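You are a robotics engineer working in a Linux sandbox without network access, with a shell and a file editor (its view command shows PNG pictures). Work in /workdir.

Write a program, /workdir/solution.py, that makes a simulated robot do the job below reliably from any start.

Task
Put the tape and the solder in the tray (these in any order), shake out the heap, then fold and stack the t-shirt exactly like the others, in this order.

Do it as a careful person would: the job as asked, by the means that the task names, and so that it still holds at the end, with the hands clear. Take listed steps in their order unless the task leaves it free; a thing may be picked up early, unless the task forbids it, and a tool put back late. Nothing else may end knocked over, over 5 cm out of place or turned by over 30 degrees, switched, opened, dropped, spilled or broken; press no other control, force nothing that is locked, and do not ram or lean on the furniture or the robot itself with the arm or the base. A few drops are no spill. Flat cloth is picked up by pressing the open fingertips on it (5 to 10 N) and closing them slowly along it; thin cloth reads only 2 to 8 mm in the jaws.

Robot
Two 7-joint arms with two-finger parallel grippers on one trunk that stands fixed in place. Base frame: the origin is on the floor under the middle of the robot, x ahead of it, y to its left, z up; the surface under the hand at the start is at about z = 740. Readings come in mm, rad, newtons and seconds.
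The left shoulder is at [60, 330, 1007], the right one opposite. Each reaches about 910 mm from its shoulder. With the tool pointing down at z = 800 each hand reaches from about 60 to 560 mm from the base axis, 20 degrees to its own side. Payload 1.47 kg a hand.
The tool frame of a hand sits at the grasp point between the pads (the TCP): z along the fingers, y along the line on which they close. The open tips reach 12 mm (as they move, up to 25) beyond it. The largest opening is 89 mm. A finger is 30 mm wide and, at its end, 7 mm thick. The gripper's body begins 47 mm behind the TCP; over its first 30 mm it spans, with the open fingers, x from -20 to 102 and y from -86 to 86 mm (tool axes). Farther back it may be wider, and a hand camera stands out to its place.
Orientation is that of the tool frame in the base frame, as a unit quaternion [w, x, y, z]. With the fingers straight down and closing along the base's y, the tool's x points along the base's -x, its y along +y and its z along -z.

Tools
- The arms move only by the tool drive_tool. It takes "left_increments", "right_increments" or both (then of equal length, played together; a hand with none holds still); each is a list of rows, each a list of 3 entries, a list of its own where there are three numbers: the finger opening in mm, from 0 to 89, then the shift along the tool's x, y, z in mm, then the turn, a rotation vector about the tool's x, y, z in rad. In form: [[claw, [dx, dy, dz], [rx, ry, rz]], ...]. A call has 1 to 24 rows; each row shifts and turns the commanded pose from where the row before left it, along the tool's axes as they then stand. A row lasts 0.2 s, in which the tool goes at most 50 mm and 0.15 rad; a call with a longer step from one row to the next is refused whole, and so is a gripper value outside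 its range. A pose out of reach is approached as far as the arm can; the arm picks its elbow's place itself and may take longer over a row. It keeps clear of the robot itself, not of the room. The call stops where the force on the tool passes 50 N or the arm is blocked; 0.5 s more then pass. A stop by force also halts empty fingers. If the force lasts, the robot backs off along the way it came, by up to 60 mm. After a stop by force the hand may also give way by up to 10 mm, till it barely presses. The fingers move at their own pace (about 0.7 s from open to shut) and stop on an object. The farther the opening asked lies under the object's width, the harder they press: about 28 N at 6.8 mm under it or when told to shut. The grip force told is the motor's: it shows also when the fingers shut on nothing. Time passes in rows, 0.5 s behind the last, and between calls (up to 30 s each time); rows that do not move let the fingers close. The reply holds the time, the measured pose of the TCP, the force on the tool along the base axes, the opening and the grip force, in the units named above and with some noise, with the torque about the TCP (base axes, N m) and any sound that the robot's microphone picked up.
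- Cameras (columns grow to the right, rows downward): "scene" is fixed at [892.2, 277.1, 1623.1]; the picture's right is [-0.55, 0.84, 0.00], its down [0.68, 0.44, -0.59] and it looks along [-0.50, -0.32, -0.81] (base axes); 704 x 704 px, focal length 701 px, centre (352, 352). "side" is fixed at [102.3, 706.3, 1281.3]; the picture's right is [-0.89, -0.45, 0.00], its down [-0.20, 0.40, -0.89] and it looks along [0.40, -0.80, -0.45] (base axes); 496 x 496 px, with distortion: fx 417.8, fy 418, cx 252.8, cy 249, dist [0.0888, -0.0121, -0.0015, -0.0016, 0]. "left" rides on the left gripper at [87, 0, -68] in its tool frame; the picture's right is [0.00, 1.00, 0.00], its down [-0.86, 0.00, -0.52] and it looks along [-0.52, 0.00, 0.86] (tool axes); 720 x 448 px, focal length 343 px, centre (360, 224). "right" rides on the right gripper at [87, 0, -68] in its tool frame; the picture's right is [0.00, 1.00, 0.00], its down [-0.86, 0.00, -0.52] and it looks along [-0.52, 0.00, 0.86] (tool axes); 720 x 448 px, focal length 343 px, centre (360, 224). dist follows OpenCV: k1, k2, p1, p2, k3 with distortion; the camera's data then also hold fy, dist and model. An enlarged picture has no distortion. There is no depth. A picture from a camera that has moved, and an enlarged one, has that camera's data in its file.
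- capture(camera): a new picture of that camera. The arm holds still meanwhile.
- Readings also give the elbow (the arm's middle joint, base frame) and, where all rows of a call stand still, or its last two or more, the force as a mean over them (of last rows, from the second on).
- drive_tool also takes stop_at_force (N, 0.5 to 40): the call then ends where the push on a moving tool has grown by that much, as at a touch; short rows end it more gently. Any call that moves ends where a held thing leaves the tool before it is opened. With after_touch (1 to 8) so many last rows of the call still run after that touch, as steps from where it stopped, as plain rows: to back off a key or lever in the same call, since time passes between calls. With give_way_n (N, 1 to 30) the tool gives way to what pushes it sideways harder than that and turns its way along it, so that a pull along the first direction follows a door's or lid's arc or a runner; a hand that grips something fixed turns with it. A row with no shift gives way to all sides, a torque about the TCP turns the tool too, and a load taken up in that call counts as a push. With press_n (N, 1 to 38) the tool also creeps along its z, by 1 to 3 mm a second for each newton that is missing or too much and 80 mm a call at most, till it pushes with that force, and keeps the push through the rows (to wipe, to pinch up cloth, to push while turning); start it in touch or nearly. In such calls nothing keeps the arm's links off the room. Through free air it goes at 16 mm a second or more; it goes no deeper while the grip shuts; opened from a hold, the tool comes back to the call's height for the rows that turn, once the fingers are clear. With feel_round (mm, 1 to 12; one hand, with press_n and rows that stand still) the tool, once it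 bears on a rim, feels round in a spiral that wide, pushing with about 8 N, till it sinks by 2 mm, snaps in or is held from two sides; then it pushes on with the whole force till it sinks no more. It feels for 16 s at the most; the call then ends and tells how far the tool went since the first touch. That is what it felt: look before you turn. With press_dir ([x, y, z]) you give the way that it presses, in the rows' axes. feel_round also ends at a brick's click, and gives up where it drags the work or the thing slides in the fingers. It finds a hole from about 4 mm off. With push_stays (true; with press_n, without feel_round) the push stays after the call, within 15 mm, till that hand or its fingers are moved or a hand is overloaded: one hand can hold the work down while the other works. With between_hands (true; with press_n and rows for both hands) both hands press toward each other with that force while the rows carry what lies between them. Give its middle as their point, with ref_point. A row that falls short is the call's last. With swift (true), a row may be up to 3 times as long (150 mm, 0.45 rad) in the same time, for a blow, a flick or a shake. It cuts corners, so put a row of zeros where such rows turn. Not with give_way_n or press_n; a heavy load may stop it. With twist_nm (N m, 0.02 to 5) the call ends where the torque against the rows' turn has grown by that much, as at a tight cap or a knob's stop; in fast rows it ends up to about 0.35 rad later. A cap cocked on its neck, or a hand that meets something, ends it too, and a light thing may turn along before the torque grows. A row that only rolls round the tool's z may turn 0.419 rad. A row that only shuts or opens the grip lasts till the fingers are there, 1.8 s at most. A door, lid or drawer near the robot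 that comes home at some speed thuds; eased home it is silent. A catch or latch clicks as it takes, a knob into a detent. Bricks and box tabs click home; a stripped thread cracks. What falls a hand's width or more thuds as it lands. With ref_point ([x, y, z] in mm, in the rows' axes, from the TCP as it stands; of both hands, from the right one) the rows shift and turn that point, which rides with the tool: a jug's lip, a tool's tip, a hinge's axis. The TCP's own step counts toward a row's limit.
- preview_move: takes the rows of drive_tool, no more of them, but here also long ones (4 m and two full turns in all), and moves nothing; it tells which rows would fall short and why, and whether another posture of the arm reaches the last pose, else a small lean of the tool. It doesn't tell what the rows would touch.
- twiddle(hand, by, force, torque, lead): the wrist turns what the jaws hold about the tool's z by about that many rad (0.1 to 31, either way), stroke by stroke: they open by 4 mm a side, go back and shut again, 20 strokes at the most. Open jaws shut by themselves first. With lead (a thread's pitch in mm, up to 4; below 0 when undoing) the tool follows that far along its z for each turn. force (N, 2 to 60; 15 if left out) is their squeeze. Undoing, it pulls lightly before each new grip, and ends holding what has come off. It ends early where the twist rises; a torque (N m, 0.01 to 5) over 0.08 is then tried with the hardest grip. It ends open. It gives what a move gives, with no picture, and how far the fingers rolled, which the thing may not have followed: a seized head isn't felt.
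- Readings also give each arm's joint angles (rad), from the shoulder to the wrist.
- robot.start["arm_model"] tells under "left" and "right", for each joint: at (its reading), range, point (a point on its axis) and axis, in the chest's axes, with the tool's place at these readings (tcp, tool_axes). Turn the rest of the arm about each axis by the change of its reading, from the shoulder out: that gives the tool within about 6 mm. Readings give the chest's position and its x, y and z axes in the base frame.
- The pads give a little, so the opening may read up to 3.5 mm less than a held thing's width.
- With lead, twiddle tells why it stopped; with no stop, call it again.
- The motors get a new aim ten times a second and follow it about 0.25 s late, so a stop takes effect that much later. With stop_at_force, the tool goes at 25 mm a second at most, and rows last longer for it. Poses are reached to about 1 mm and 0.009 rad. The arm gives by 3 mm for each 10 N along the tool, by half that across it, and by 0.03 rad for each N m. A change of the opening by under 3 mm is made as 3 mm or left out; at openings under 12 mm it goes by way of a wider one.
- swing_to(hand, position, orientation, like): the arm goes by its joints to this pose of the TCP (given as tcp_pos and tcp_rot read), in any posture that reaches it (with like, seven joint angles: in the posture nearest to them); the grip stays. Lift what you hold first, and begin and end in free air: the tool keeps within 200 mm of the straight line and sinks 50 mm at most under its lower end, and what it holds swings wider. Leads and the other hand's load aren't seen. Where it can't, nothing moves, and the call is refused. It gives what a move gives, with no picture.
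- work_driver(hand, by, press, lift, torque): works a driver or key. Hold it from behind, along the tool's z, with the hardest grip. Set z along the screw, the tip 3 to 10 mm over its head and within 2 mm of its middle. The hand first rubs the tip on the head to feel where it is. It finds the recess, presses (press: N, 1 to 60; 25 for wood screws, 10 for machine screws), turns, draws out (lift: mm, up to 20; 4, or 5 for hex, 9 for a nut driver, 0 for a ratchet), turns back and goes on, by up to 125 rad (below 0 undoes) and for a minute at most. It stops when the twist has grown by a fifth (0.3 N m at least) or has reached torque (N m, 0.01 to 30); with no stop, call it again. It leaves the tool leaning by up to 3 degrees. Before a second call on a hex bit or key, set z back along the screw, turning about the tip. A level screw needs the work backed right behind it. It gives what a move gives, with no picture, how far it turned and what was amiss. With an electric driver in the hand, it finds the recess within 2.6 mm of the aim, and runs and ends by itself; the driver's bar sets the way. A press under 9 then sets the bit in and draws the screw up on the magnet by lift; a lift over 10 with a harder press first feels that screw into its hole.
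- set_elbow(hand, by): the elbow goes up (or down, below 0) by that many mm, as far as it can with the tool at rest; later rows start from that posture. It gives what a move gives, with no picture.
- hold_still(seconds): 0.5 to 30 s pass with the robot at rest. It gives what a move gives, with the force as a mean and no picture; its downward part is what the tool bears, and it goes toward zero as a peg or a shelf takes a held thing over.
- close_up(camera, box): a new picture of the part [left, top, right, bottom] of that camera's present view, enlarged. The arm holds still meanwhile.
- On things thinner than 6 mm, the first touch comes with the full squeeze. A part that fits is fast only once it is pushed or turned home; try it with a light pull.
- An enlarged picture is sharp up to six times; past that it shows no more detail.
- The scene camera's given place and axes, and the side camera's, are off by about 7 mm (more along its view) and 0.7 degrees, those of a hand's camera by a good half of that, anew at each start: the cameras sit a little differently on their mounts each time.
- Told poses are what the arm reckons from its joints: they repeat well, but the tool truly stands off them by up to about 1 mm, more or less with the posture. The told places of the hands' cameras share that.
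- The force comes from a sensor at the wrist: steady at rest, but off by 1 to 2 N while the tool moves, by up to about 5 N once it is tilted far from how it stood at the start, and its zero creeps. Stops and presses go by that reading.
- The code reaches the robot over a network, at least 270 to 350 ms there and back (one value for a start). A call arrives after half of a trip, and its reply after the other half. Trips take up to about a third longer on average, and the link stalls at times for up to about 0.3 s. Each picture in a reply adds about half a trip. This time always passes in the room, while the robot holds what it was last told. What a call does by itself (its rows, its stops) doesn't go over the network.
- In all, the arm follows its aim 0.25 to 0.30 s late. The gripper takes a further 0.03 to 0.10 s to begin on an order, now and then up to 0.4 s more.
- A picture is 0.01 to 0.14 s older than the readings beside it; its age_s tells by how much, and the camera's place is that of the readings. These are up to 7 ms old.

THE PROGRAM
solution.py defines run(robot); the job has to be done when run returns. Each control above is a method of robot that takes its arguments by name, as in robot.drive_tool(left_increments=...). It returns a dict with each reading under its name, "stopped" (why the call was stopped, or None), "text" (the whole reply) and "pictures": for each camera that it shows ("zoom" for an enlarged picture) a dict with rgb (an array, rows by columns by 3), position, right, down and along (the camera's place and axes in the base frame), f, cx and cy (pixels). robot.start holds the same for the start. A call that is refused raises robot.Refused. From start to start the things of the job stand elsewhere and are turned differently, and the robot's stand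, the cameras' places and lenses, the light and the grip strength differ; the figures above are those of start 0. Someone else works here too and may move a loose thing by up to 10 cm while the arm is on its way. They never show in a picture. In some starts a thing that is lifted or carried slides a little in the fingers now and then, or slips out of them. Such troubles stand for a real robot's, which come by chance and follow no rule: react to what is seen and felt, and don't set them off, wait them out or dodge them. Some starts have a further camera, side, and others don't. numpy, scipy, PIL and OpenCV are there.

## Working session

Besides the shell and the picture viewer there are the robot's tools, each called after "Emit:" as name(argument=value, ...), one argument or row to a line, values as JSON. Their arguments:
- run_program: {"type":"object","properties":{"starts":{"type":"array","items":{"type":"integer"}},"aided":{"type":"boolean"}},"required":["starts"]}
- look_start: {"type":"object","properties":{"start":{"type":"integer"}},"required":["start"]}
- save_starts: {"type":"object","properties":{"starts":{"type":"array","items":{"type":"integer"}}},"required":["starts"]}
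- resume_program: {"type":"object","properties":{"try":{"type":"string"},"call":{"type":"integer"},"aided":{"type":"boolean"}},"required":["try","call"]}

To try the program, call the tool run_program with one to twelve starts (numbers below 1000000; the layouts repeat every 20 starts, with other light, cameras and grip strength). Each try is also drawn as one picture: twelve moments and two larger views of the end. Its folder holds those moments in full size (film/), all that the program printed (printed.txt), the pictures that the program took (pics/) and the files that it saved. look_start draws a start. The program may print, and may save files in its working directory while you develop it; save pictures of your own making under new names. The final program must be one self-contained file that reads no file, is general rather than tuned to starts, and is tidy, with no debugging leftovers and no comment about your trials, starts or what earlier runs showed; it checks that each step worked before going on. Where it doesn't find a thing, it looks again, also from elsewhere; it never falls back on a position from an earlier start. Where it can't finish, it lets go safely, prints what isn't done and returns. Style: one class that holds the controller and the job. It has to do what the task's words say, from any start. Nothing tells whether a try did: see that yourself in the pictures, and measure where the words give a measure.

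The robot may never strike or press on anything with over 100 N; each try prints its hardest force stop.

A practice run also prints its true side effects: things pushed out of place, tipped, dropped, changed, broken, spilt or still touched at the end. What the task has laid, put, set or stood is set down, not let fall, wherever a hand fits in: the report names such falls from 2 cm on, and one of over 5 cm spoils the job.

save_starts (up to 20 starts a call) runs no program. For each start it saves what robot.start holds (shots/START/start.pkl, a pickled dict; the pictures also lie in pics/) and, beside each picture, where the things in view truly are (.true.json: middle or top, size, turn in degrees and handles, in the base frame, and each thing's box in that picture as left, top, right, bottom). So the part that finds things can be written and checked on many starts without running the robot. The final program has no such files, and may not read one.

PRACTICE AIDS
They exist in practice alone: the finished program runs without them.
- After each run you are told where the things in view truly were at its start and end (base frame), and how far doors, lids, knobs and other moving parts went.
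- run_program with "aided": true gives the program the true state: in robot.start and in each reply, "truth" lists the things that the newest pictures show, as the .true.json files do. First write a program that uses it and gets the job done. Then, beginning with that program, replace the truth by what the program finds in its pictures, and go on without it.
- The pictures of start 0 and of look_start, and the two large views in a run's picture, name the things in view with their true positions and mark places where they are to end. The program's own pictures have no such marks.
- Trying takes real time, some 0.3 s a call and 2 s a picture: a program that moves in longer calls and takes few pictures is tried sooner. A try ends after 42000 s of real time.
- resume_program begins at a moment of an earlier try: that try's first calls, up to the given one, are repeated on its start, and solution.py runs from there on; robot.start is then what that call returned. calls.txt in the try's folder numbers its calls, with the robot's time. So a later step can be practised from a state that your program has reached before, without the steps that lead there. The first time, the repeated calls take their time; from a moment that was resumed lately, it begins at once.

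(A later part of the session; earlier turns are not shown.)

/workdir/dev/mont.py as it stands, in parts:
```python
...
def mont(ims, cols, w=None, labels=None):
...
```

View /workdir/view/a.png

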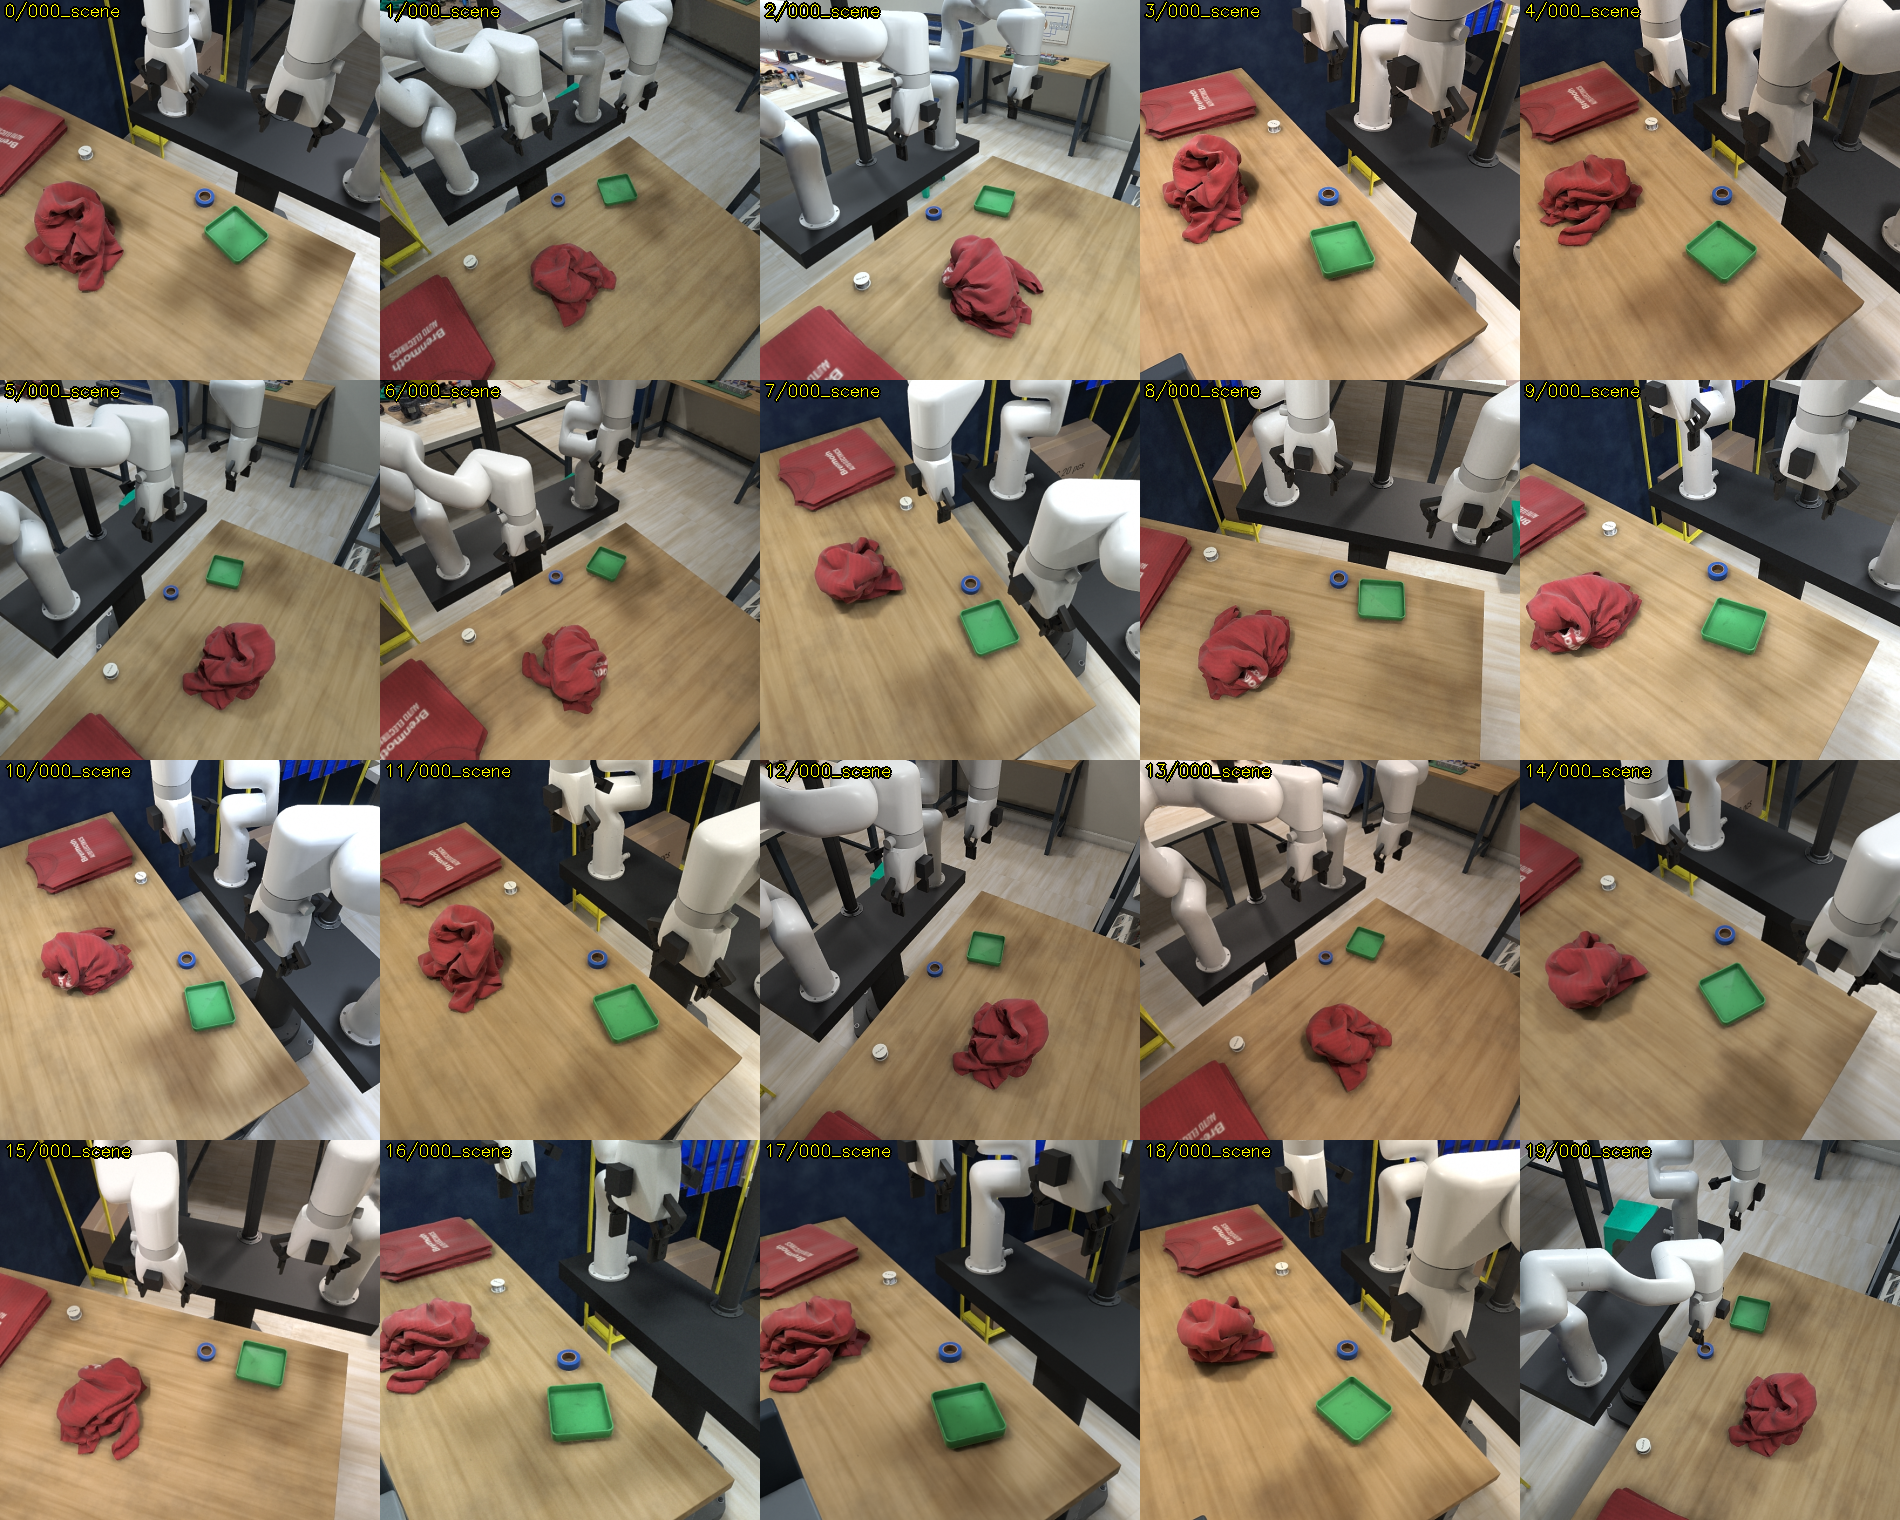

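View /workdir/view/b.png

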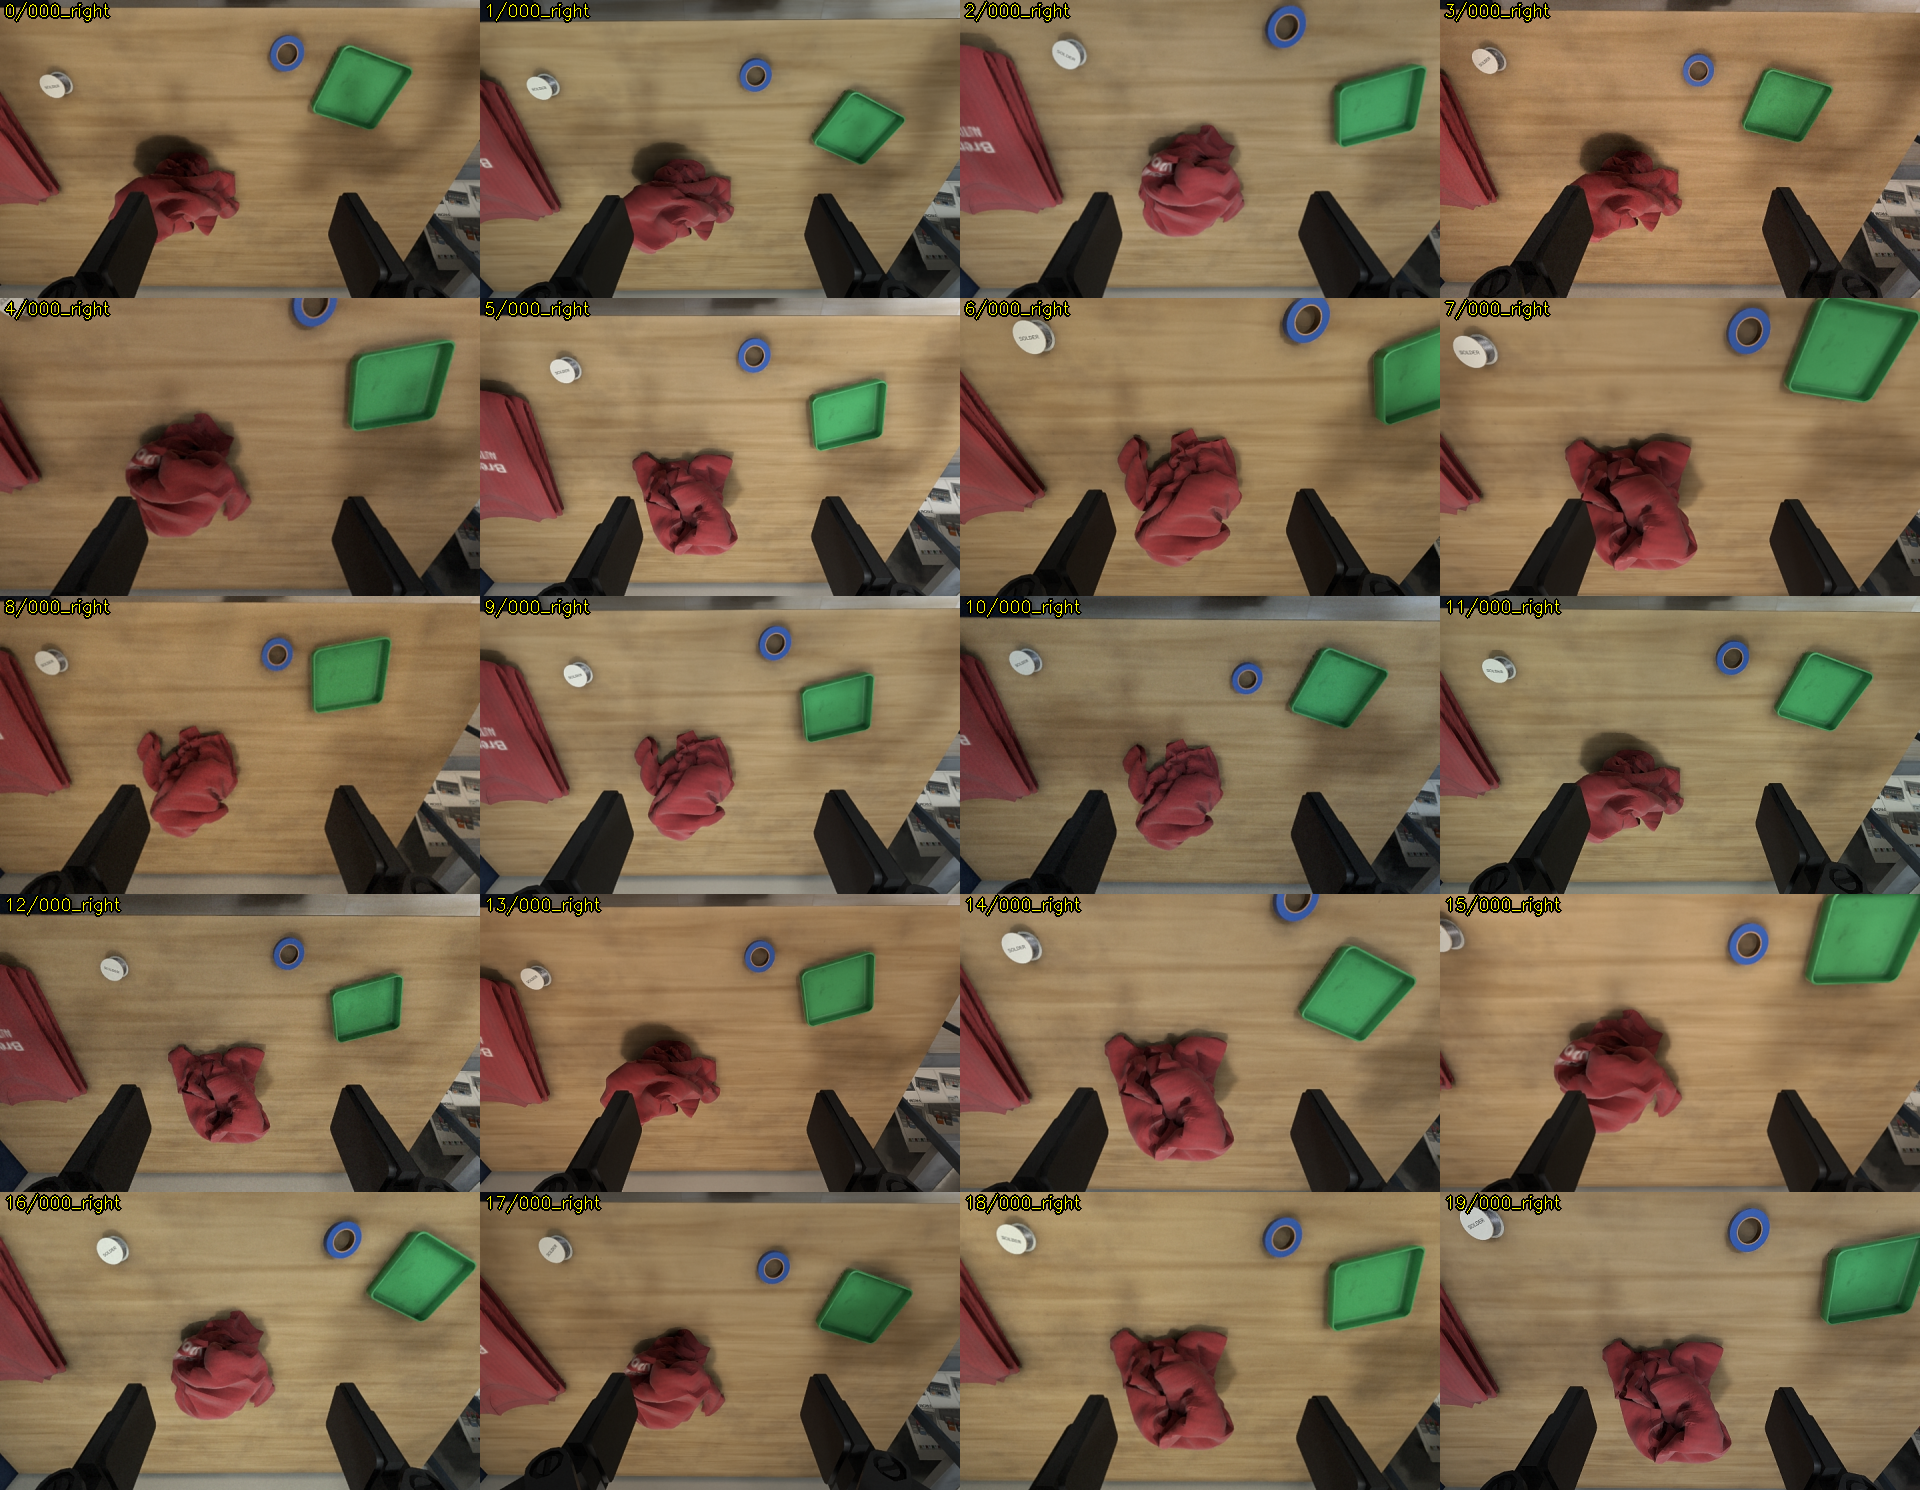

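```bash
cd /workdir; python3 -c "
import pickle, json, numpy as np
for i in range(20):
    s=pickle.load(open(f'shots/{i}/start.pkl','rb'))
    T={}
    for c in ['scene','right','left','side']:
        try:
            for t in json.load(open(f'shots/{i}/pics/000_{c}.true.json'))['things']:
                if 'top' in t: continue
                T.setdefault(t['name'],t)
        except Exception as e: pass
    print(i, list(s['pictures']), s['pictures']['scene']['position'], s['pictures']['scene']['f'], s['pictures']['side']['position'] if 'side' in s['pictures'] else None, s['left_tcp_pos'], s['right_tcp_pos'], s['chest position'])
    print('    ', {k:(v['centre'],v.get('yaw')) for k,v in T.items()}, T['tape']['size'],T['solder']['size'],T['tray']['size'],T['tape']['foot_top_z'])
    r=T['red t-shirt']; print('    ',r['top_z'],r['lies_open'],r['own_corners'],r['neck'])
"
```

```text
0 ['scene', 'right', 'left', 'side'] [ 892.2  277.1 1623.1] 700.9 [ 102.3  706.3 1281.3] [363.2, 146.8, 1112.5] [376.1, -109.1, 1086.6] [-0.0, 0.0, 1007.0]
     {'tape': ([350.0, -37.0, 749.0], -94.0), 'solder': ([403.0, -437.0, 752.0], 97.0), 'red t-shirt': ([641.0, -240.0, 793.0], None), 'tray': ([410.0, 95.0, 753.0], -107.0)} [54.0, 54.0, 19.0] [40.0, 40.0, 25.0] [130.0, 120.0, 26.0] [740.0, 759.0]
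     900.0 0.12 [[736.0, -268.0, 742.0], [687.0, -249.0, 741.0], [739.0, -159.0, 753.0], [719.0, -193.0, 744.0]] [617.0, -242.0, 833.0]
1 ['scene', 'right', 'left', 'side'] [ 879.6 -427.2 1670.2] 539.4 [ 350.9  787.6 1151.1] [427.7, 176.8, 1071.0] [362.1, -149.4, 1089.6] [0.1, 0.1, 1006.9]
     {'tape': ([370.0, -86.0, 749.0], -104.0), 'solder': ([386.0, -460.0, 752.0], 97.0), 'red t-shirt': ([641.0, -240.0, 793.0], None), 'tray': ([475.0, 119.0, 753.0], -115.0)} [54.0, 54.0, 19.0] [40.0, 40.0, 25.0] [130.0, 120.0, 26.0] [740.0, 759.0]
     900.0 0.12 [[736.0, -268.0, 742.0], [687.0, -249.0, 741.0], [739.0, -159.0, 753.0], [719.0, -193.0, 744.0]] [617.0, -242.0, 833.0]
2 ['scene', 'right', 'left', 'side'] [ 887.5 -699.6 1424.3] 589.1 [ 151.3  750.7 1210.4] [454.2, 230.2, 1031.7] [409.7, -214.0, 1065.4] [-0.0, 0.1, 1006.8]
     {'tape': ([349.0, -92.0, 749.0], -103.0), 'solder': ([385.0, -419.0, 752.0], 61.0), 'red t-shirt': ([646.0, -241.0, 779.0], None), 'tray': ([475.0, 88.0, 753.0], -73.0)} [54.0, 54.0, 19.0] [40.0, 40.0, 25.0] [130.0, 120.0, 26.0] [740.0, 759.0]
     859.0 0.13 [[774.0, -246.0, 742.0], [634.0, -275.0, 741.0], [749.0, -133.0, 742.0], [731.0, -308.0, 741.0]] [512.0, -209.0, 744.0]
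3 ['scene', 'right', 'left', 'side'] [ 764.6  557.8 1470.9] 738.4 [  67.2  741.3 1088.8] [357.1, 160.3, 1111.4] [372.5, -120.5, 1099.4] [0.0, 0.1, 1007.0]
     {'tape': ([376.0, -89.0, 749.0], -97.0), 'solder': ([362.0, -452.0, 752.0], 119.0), 'red t-shirt': ([641.0, -241.0, 793.0], None), 'tray': ([442.0, 77.0, 753.0], -104.0)} [54.0, 54.0, 19.0] [40.0, 40.0, 25.0] [130.0, 120.0, 26.0] [740.0, 759.0]
     900.0 0.12 [[736.0, -268.0, 742.0], [687.0, -249.0, 741.0], [739.0, -159.0, 753.0], [719.0, -193.0, 744.0]] [617.0, -242.0, 833.0]
4 ['scene', 'right', 'left', 'side'] [ 792.1  503.7 1516.8] 721.9 [  63.8  695.5 1274.3] [427.9, 177.2, 1063.7] [441.7, -139.6, 1040.0] [0.2, -0.1, 1007.0]
     {'tape': ([354.0, -44.0, 749.0], -87.0), 'solder': ([350.0, -426.0, 752.0], 119.0), 'red t-shirt': ([646.0, -241.0, 779.0], None), 'tray': ([465.0, 98.0, 753.0], -80.0)} [54.0, 54.0, 19.0] [40.0, 40.0, 25.0] [130.0, 120.0, 26.0] [740.0, 759.0]
     859.0 0.13 [[774.0, -246.0, 742.0], [634.0, -275.0, 741.0], [749.0, -133.0, 742.0], [731.0, -308.0, 741.0]] [512.0, -209.0, 744.0]
5 ['scene', 'right', 'left', 'side'] [ 751.7 -615.4 1605.9] 576.4 [ 197.2  744.2 1269.7] [418.6, 198.3, 1076.1] [365.7, -140.7, 1099.2] [0.0, -0.0, 1006.8]
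     {'tape': ([345.0, -86.0, 749.0], -66.0), 'solder': ([369.0, -415.0, 752.0], 102.0), 'red t-shirt': ([651.0, -219.0, 793.0], None), 'tray': ([458.0, 103.0, 753.0], -74.0)} [54.0, 54.0, 19.0] [40.0, 40.0, 25.0] [130.0, 120.0, 26.0] [740.0, 759.0]
     900.0 0.12 [[556.0, -192.0, 742.0], [605.0, -210.0, 741.0], [553.0, -300.0, 753.0], [573.0, -267.0, 744.0]] [675.0, -217.0, 833.0]
6 ['scene', 'right', 'left', 'side'] [ 905.  -428.9 1629.3] 546.6 [ 179.4  739.8 1266.3] [356.2, 162.9, 1110.7] [421.3, -191.7, 1025.1] [-0.0, -0.0, 1006.9]
     {'tape': ([348.0, -52.0, 749.0], -59.0), 'solder': ([367.0, -414.0, 752.0], 96.0), 'red t-shirt': ([646.0, -219.0, 779.0], None), 'tray': ([418.0, 139.0, 753.0], -67.0)} [54.0, 54.0, 19.0] [40.0, 40.0, 25.0] [130.0, 120.0, 26.0] [740.0, 759.0]
     859.0 0.13 [[518.0, -214.0, 742.0], [658.0, -184.0, 741.0], [543.0, -326.0, 742.0], [561.0, -151.0, 741.0]] [781.0, -251.0, 744.0]
7 ['scene', 'right', 'left', 'side'] [ 704.8  407.7 1641.8] 684.8 [ 481.2 1132.3 1223. ] [418.1, 199.1, 1046.7] [442.6, -134.4, 1026.4] [-0.1, 0.0, 1007.1]
     {'tape': ([380.0, -46.0, 749.0], -57.0), 'solder': ([405.0, -417.0, 752.0], 90.0), 'red t-shirt': ([651.0, -219.0, 793.0], None), 'tray': ([406.0, 91.0, 753.0], -99.0)} [54.0, 54.0, 19.0] [40.0, 40.0, 25.0] [130.0, 120.0, 26.0] [740.0, 759.0]
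     900.0 0.12 [[556.0, -192.0, 742.0], [605.0, -211.0, 741.0], [553.0, -301.0, 753.0], [573.0, -267.0, 744.0]] [675.0, -218.0, 833.0]
8 ['scene', 'right', 'left', 'side'] [ 952.9   85.6 1659.6] 677.4 [ 137.9  732.7 1218. ] [414.4, 206.1, 1087.9] [375.9, -109.9, 1116.2] [0.0, -0.0, 1006.9]
     {'tape': ([365.0, -44.0, 749.0], -76.0), 'solder': ([379.0, -450.0, 752.0], 110.0), 'red t-shirt': ([646.0, -219.0, 779.0], None), 'tray': ([404.0, 90.0, 753.0], -80.0)} [54.0, 54.0, 19.0] [40.0, 40.0, 25.0] [130.0, 120.0, 26.0] [740.0, 759.0]
     859.0 0.13 [[518.0, -214.0, 742.0], [658.0, -184.0, 741.0], [543.0, -326.0, 742.0], [561.0, -151.0, 741.0]] [781.0, -251.0, 744.0]
9 ['scene', 'right', 'left', 'side'] [ 936.1  367.7 1523.3] 734.0 [ 767.5  736.  1084.6] [359.9, 154.0, 1085.0] [364.3, -143.5, 1122.0] [0.0, -0.0, 1006.9]
     {'tape': ([337.0, -50.0, 749.0], -81.0), 'solder': ([388.0, -409.0, 752.0], 103.0), 'red t-shirt': ([646.0, -219.0, 779.0], None), 'tray': ([459.0, 87.0, 753.0], -75.0)} [54.0, 54.0, 19.0] [40.0, 40.0, 25.0] [130.0, 120.0, 26.0] [740.0, 759.0]
     859.0 0.13 [[518.0, -214.0, 742.0], [658.0, -184.0, 741.0], [543.0, -326.0, 742.0], [561.0, -151.0, 741.0]] [781.0, -251.0, 744.0]
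10 ['scene', 'right', 'left', 'side'] [ 640.   440.8 1650.4] 658.8 [ 219.8  748.6 1242.2] [345.9, 183.6, 1113.6] [355.4, -164.9, 1103.7] [0.0, -0.0, 1007.0]
     {'tape': ([380.0, -84.0, 749.0], -94.0), 'solder': ([353.0, -474.0, 752.0], 111.0), 'red t-shirt': ([646.0, -219.0, 779.0], None), 'tray': ([399.0, 81.0, 753.0], -108.0)} [54.0, 54.0, 19.0] [40.0, 40.0, 25.0] [130.0, 120.0, 26.0] [740.0, 759.0]
     859.0 0.13 [[518.0, -214.0, 742.0], [658.0, -184.0, 741.0], [543.0, -326.0, 742.0], [561.0, -151.0, 741.0]] [781.0, -251.0, 744.0]
11 ['scene', 'right', 'left', 'side'] [ 824.7  451.8 1544.7] 714.8 [ 125.7  710.4 1282.3] [428.9, 245.2, 1023.4] [368.7, -132.7, 1090.3] [-0.1, -0.3, 1007.0]
     {'tape': ([356.0, -37.0, 749.0], -68.0), 'solder': ([378.0, -440.0, 752.0], 84.0), 'red t-shirt': ([641.0, -240.0, 793.0], None), 'tray': ([418.0, 134.0, 753.0], -107.0)} [54.0, 54.0, 19.0] [40.0, 40.0, 25.0] [130.0, 120.0, 26.0] [740.0, 759.0]
     900.0 0.12 [[736.0, -268.0, 742.0], [687.0, -249.0, 741.0], [739.0, -159.0, 753.0], [719.0, -193.0, 744.0]] [617.0, -242.0, 833.0]
12 ['scene', 'right', 'left', 'side'] [ 718.1 -628.  1607.1] 587.7 [ 599.5  762.4 1212. ] [364.0, 144.2, 1097.2] [351.1, -173.4, 1126.8] [0.1, 0.1, 1007.0]
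     {'tape': ([346.0, -86.0, 749.0], -107.0), 'solder': ([373.0, -408.0, 752.0], 71.0), 'red t-shirt': ([651.0, -219.0, 793.0], None), 'tray': ([454.0, 84.0, 753.0], -73.0)} [54.0, 54.0, 19.0] [40.0, 40.0, 25.0] [130.0, 120.0, 26.0] [740.0, 759.0]
     900.0 0.12 [[556.0, -192.0, 742.0], [605.0, -211.0, 741.0], [553.0, -301.0, 753.0], [573.0, -267.0, 744.0]] [675.0, -218.0, 833.0]
13 ['scene', 'right', 'left', 'side'] [ 855.3 -548.9 1632.9] 554.6 [ 103.2  729.7 1181.2] [412.8, 210.4, 1063.9] [375.4, -111.4, 1123.4] [-0.1, -0.1, 1006.7]
     {'tape': ([366.0, -41.0, 749.0], -96.0), 'solder': ([403.0, -467.0, 752.0], 117.0), 'red t-shirt': ([641.0, -240.0, 793.0], None), 'tray': ([431.0, 117.0, 753.0], -73.0)} [54.0, 54.0, 19.0] [40.0, 40.0, 25.0] [130.0, 120.0, 26.0] [740.0, 759.0]
     900.0 0.12 [[736.0, -268.0, 742.0], [687.0, -249.0, 741.0], [739.0, -159.0, 753.0], [719.0, -193.0, 744.0]] [617.0, -242.0, 833.0]
14 ['scene', 'right', 'left', 'side'] [ 864.7  311.1 1621.3] 742.2 [ 201.7 1484.7 1461.5] [462.9, 259.7, 1033.9] [432.7, -164.5, 1043.3] [0.0, 0.1, 1006.9]
     {'tape': ([339.0, -41.0, 749.0], -100.0), 'solder': ([402.0, -423.0, 752.0], 103.0), 'red t-shirt': ([651.0, -219.0, 793.0], None), 'tray': ([472.0, 78.0, 753.0], -112.0)} [54.0, 54.0, 19.0] [40.0, 40.0, 25.0] [130.0, 120.0, 26.0] [740.0, 759.0]
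     900.0 0.12 [[556.0, -192.0, 742.0], [605.0, -210.0, 741.0], [553.0, -300.0, 753.0], [573.0, -267.0, 744.0]] [675.0, -217.0, 833.0]
15 ['scene', 'right', 'left', 'side'] [ 912.5   81.8 1692.5] 681.6 [ 189.6 1040.9 1417.2] [354.4, 166.3, 1108.6] [447.4, -118.9, 1038.2] [-0.1, 0.0, 1007.1]
     {'tape': ([408.0, -21.0, 749.0], -79.0), 'solder': ([395.0, -452.0, 752.0], 121.0), 'red t-shirt': ([646.0, -241.0, 779.0], None), 'tray': ([402.0, 140.0, 753.0], -89.0)} [54.0, 54.0, 19.0] [40.0, 40.0, 25.0] [130.0, 120.0, 26.0] [740.0, 759.0]
     859.0 0.13 [[774.0, -246.0, 742.0], [634.0, -276.0, 741.0], [749.0, -134.0, 742.0], [731.0, -309.0, 741.0]] [511.0, -209.0, 744.0]
16 ['scene', 'right', 'left', 'side'] [ 773.4  595.3 1411.6] 791.3 [ 251.3  772.5 1165.2] [367.9, 134.1, 1119.1] [418.5, -198.1, 1082.4] [-0.1, 0.0, 1007.0]
     {'tape': ([385.0, -33.0, 749.0], -117.0), 'solder': ([398.0, -406.0, 752.0], 119.0), 'red t-shirt': ([646.0, -241.0, 779.0], None), 'tray': ([449.0, 113.0, 753.0], -115.0)} [54.0, 54.0, 19.0] [40.0, 40.0, 25.0] [130.0, 120.0, 26.0] [740.0, 759.0]
     859.0 0.13 [[774.0, -246.0, 742.0], [634.0, -275.0, 741.0], [749.0, -133.0, 742.0], [731.0, -308.0, 741.0]] [512.0, -209.0, 744.0]
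17 ['scene', 'right', 'left', 'side'] [ 793.2  589.9 1409.1] 786.5 [ 178.1  782.6 1105.3] [336.2, 201.1, 1132.9] [370.3, -127.5, 1084.2] [-0.0, -0.0, 1007.1]
     {'tape': ([383.0, -36.0, 749.0], -67.0), 'solder': ([354.0, -404.0, 752.0], 128.0), 'red t-shirt': ([646.0, -241.0, 779.0], None), 'tray': ([458.0, 140.0, 753.0], -107.0)} [54.0, 54.0, 19.0] [40.0, 40.0, 25.0] [130.0, 120.0, 26.0] [740.0, 759.0]
     859.0 0.13 [[774.0, -246.0, 742.0], [634.0, -275.0, 741.0], [749.0, -133.0, 742.0], [731.0, -308.0, 741.0]] [512.0, -209.0, 744.0]
18 ['scene', 'right', 'left', 'side'] [ 767.1  537.7 1489.9] 738.0 [  32.2 1055.5 1269.3] [450.2, 251.1, 1050.6] [433.7, -164.3, 1064.3] [-0.1, 0.0, 1007.0]
     {'tape': ([388.0, -45.0, 749.0], -91.0), 'solder': ([391.0, -443.0, 752.0], 76.0), 'red t-shirt': ([651.0, -219.0, 793.0], None), 'tray': ([468.0, 118.0, 753.0], -75.0)} [54.0, 54.0, 19.0] [40.0, 40.0, 25.0] [130.0, 120.0, 26.0] [740.0, 759.0]
     900.0 0.12 [[556.0, -192.0, 742.0], [605.0, -210.0, 741.0], [553.0, -300.0, 753.0], [573.0, -267.0, 744.0]] [675.0, -217.0, 833.0]
19 ['scene', 'right', 'left', 'side'] [ 731.1 -791.6 1977.4] 823.7 [ 651.4 1523.1 1221.8] [352.4, 170.3, 1101.1] [420.0, -193.0, 1035.6] [0.0, -0.0, 1007.0]
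     {'tape': ([365.0, -100.0, 749.0], -71.0), 'solder': ([356.0, -467.0, 752.0], 112.0), 'red t-shirt': ([651.0, -219.0, 793.0], None), 'tray': ([437.0, 100.0, 753.0], -79.0)} [54.0, 54.0, 19.0] [40.0, 40.0, 25.0] [130.0, 120.0, 26.0] [740.0, 759.0]
     900.0 0.12 [[556.0, -192.0, 742.0], [605.0, -210.0, 741.0], [553.0, -300.0, 753.0], [573.0, -267.0, 744.0]] [675.0, -217.0, 833.0]
```

Emit:
look_start(
  start=7,
)

```text
clock: 0.0
left_tcp_pos: [418.1, 199.1, 1046.7]
left_tcp_rot: [0.001, 0.001, 1.0, 0.0]
left_wrist_force: [0.0, 0.0, 0.0]
left_ft_torque: [0.0, 0.0, 0.0]
left_width: 88.8
left_finger_force: 0.1
left_joint angles: [1.374, -0.531, -0.808, 2.131, -0.38, 1.407, -2.44]
left_elbow: [74.0, 452.1, 1277.9]
right_tcp_pos: [442.6, -134.4, 1026.4]
right_tcp_rot: [0.0, 0.0, 1.0, 0.0]
right_wrist_force: [0.0, 0.0, 0.0]
right_ft_torque: [0.0, 0.0, 0.0]
right_width: 88.8
right_finger_force: 0.0
right_joint angles: [1.012, -0.188, -0.496, 2.047, -0.094, 1.262, -2.59]
right_elbow: [76.0, -351.0, 1302.9]
chest position: [-0.1, 0.0, 1007.1]
chest axes: [[1.0, 0.0, 0.0], [0.0, 1.0, 0.0], [0.0, 0.0, 1.0]]
pictures: runs/002_start7/pics/000_scene.png, runs/002_start7/pics/000_right.png, runs/002_start7/pics/000_left.png, runs/002_start7/pics/000_side.png
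```

View /workdir/runs/002_start7/pics/000_scene.png

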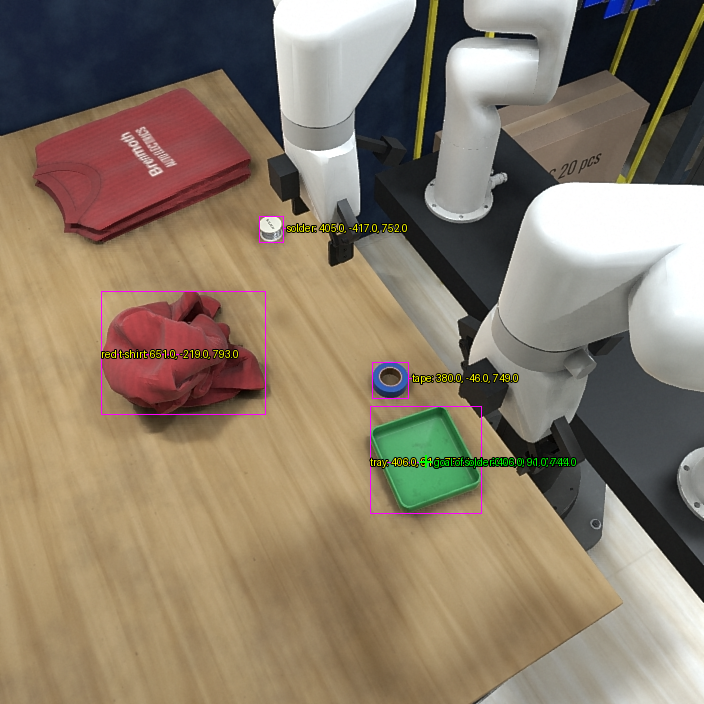

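View /workdir/view/c.png

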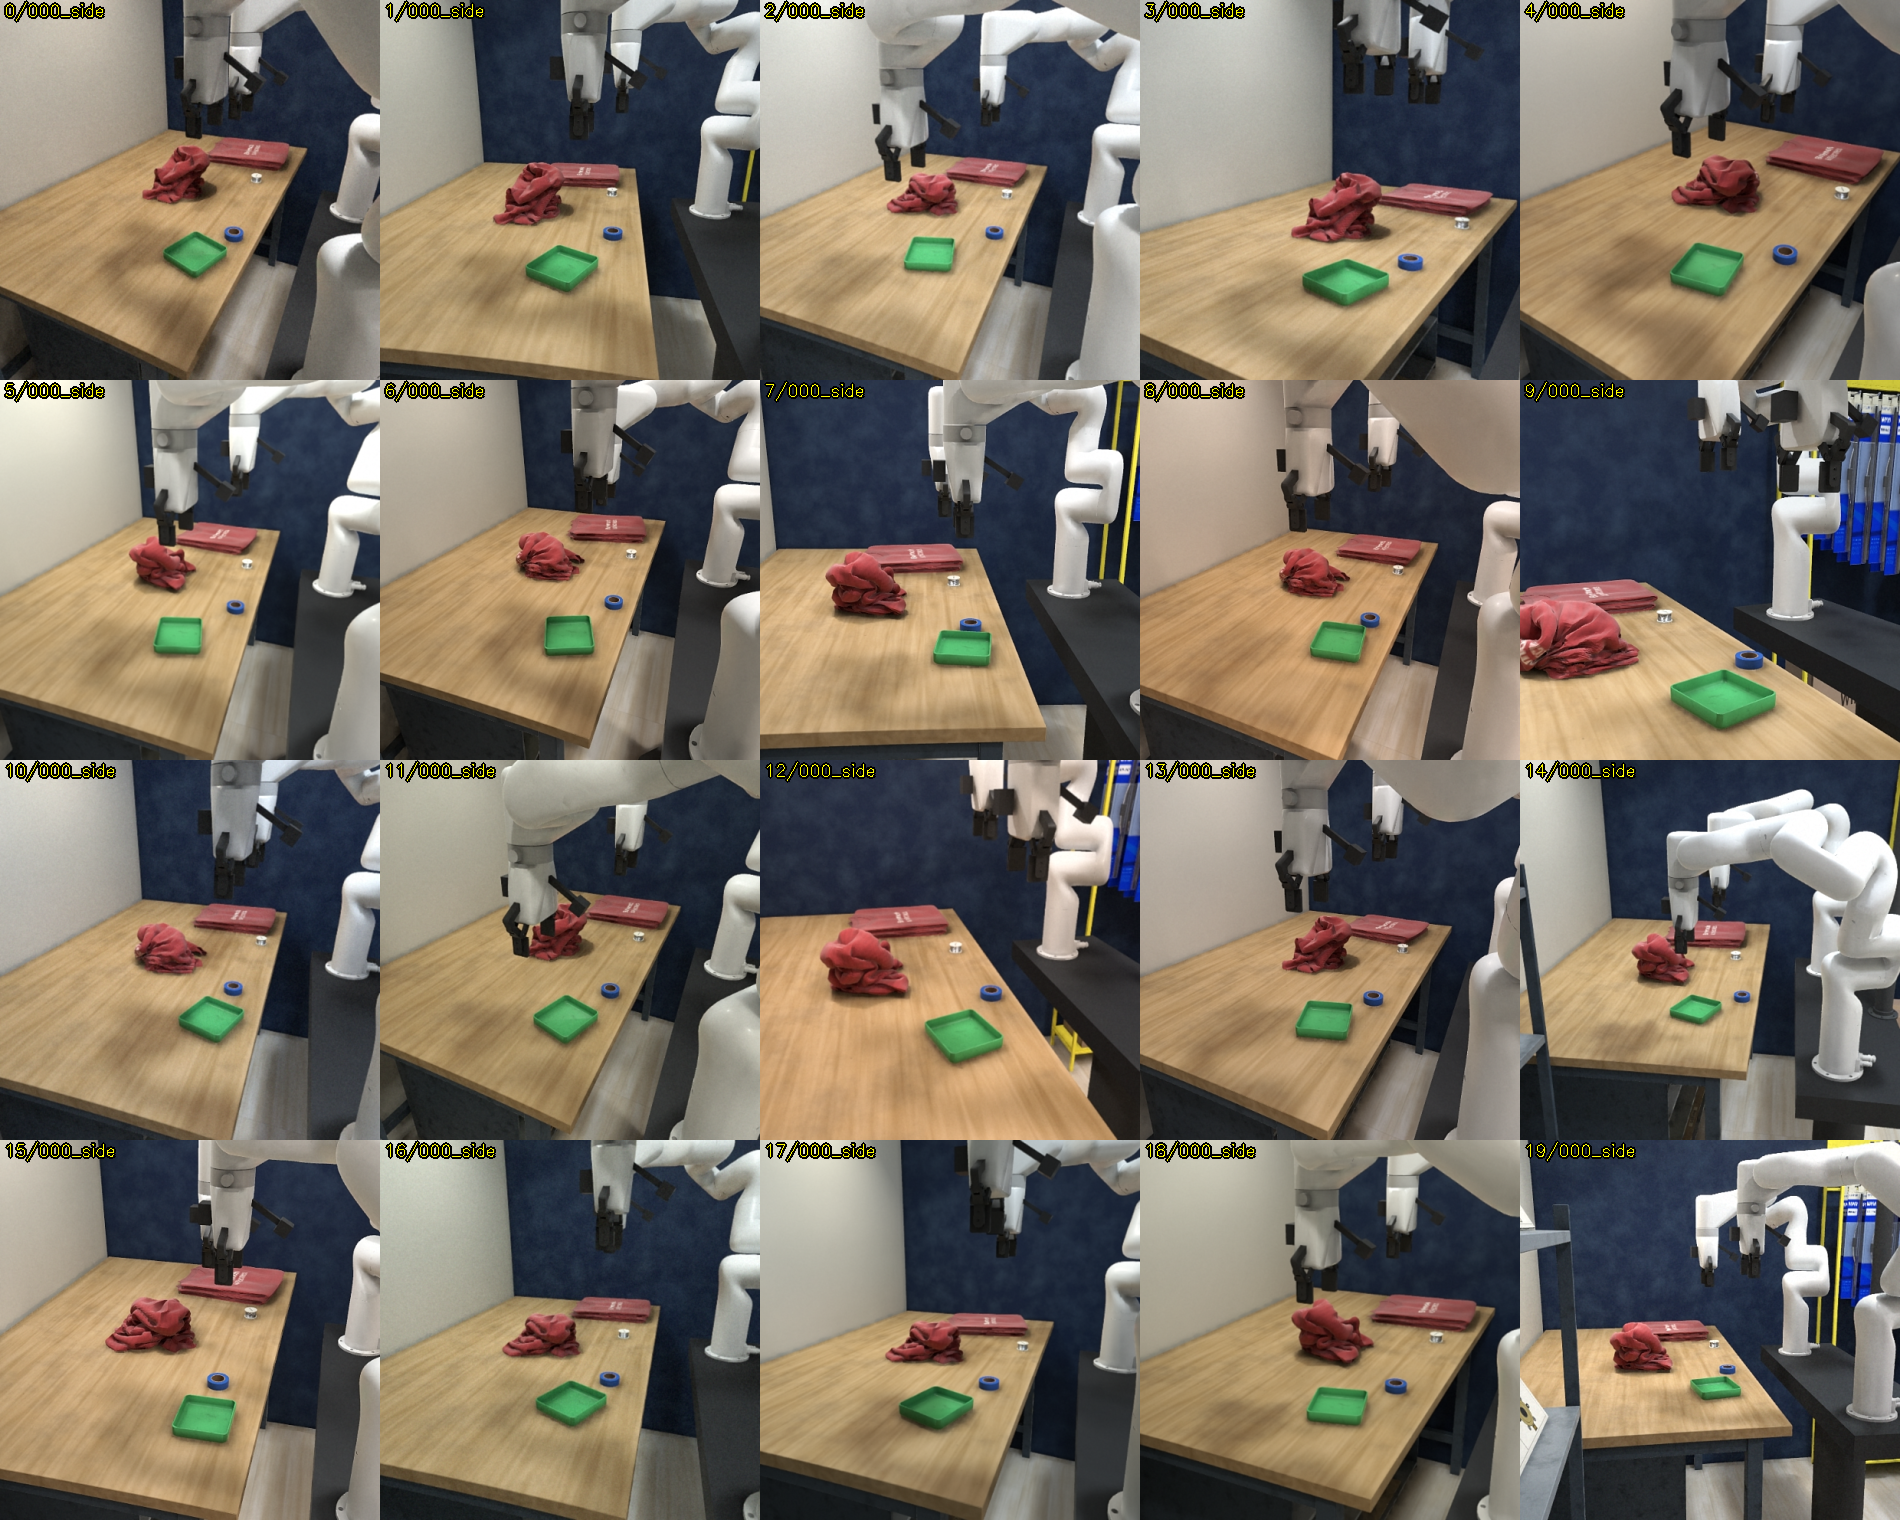

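```bash
cd /workdir; cat > dev/geo.py <<'E'
import numpy as np, cv2, json, pickle
def load(path):
    p=json.load(open(path[:-4]+'.json'))
    for k in ('position','right','down','along'): p[k]=np.array(p[k],float)
    p['rgb']=cv2.imread(path)[...,::-1].copy(); return p
def project(p,P):
    d=np.asarray(P,float)-p['position']; z=d@p['along']
    x=(d@p['right'])/z; y=(d@p['down'])/z
    if 'dist' in p:
        k1,k2,p1,p2,k3=p['dist']; r=x*x+y*y; g=1+k1*r+k2*r*r+k3*r**3
        x,y=x*g+2*p1*x*y+p2*(r+2*x*x), y*g+p1*(r+2*y*y)+2*p2*x*y
    u=p['f']*x+p['cx']; v=p.get('fy',p['f'])*y+p['cy']
    u=np.where(z>1,u,-1e4)
    return np.stack([u,v],-1)
def back(p,u,v,z):
    d=p['along']+p['right']*(u-p['cx'])/p['f']+p['down']*(v-p['cy'])/p['f']
    return p['position']+d*(z-p['position'][2])/d[2]
def ortho(p,z=740,x0=150,x1=1150,y0=-1000,y1=500,s=2.0,grid=True):
    xs=np.arange(x1,x0,-s); ys=np.arange(y1,y0,-s)
    X,Y=np.meshgrid(xs,ys,indexing='ij')
    uv=project(p,np.stack([X,Y,np.full_like(X,z)],-1)).astype(np.float32)
    im=cv2.remap(p['rgb'],uv[...,0]-.5,uv[...,1]-.5,cv2.INTER_LINEAR)[...,::-1].copy()
    if grid:
        for x in range(int(np.ceil(x0/100))*100,x1,100):
            r=int((x1-x)/s); im[r,::3]=255; cv2.putText(im,str(x),(2,r-2),0,.4,(0,255,255),1)
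        for y in range(int(np.ceil(y0/100))*100,y1,100):
            c=min(int((y1-y)/s),im.shape[1]-1); im[::3,c]=255; cv2.putText(im,str(y),(c+2,12),0,.4,(0,255,255),1)
    return im
E
cd dev; python3 -c "
from geo import *; from mont import mont
ims=[ortho(load(f'../shots/{i}/pics/000_{c}.png'),z,s=1.6) for i,c,z in [(7,'scene',740),(10,'scene',765),(0,'right',740),(19,'scene',740)]]
cv2.imwrite('../view/a.png',mont(ims,2))
"
```

```text
(no output)
```

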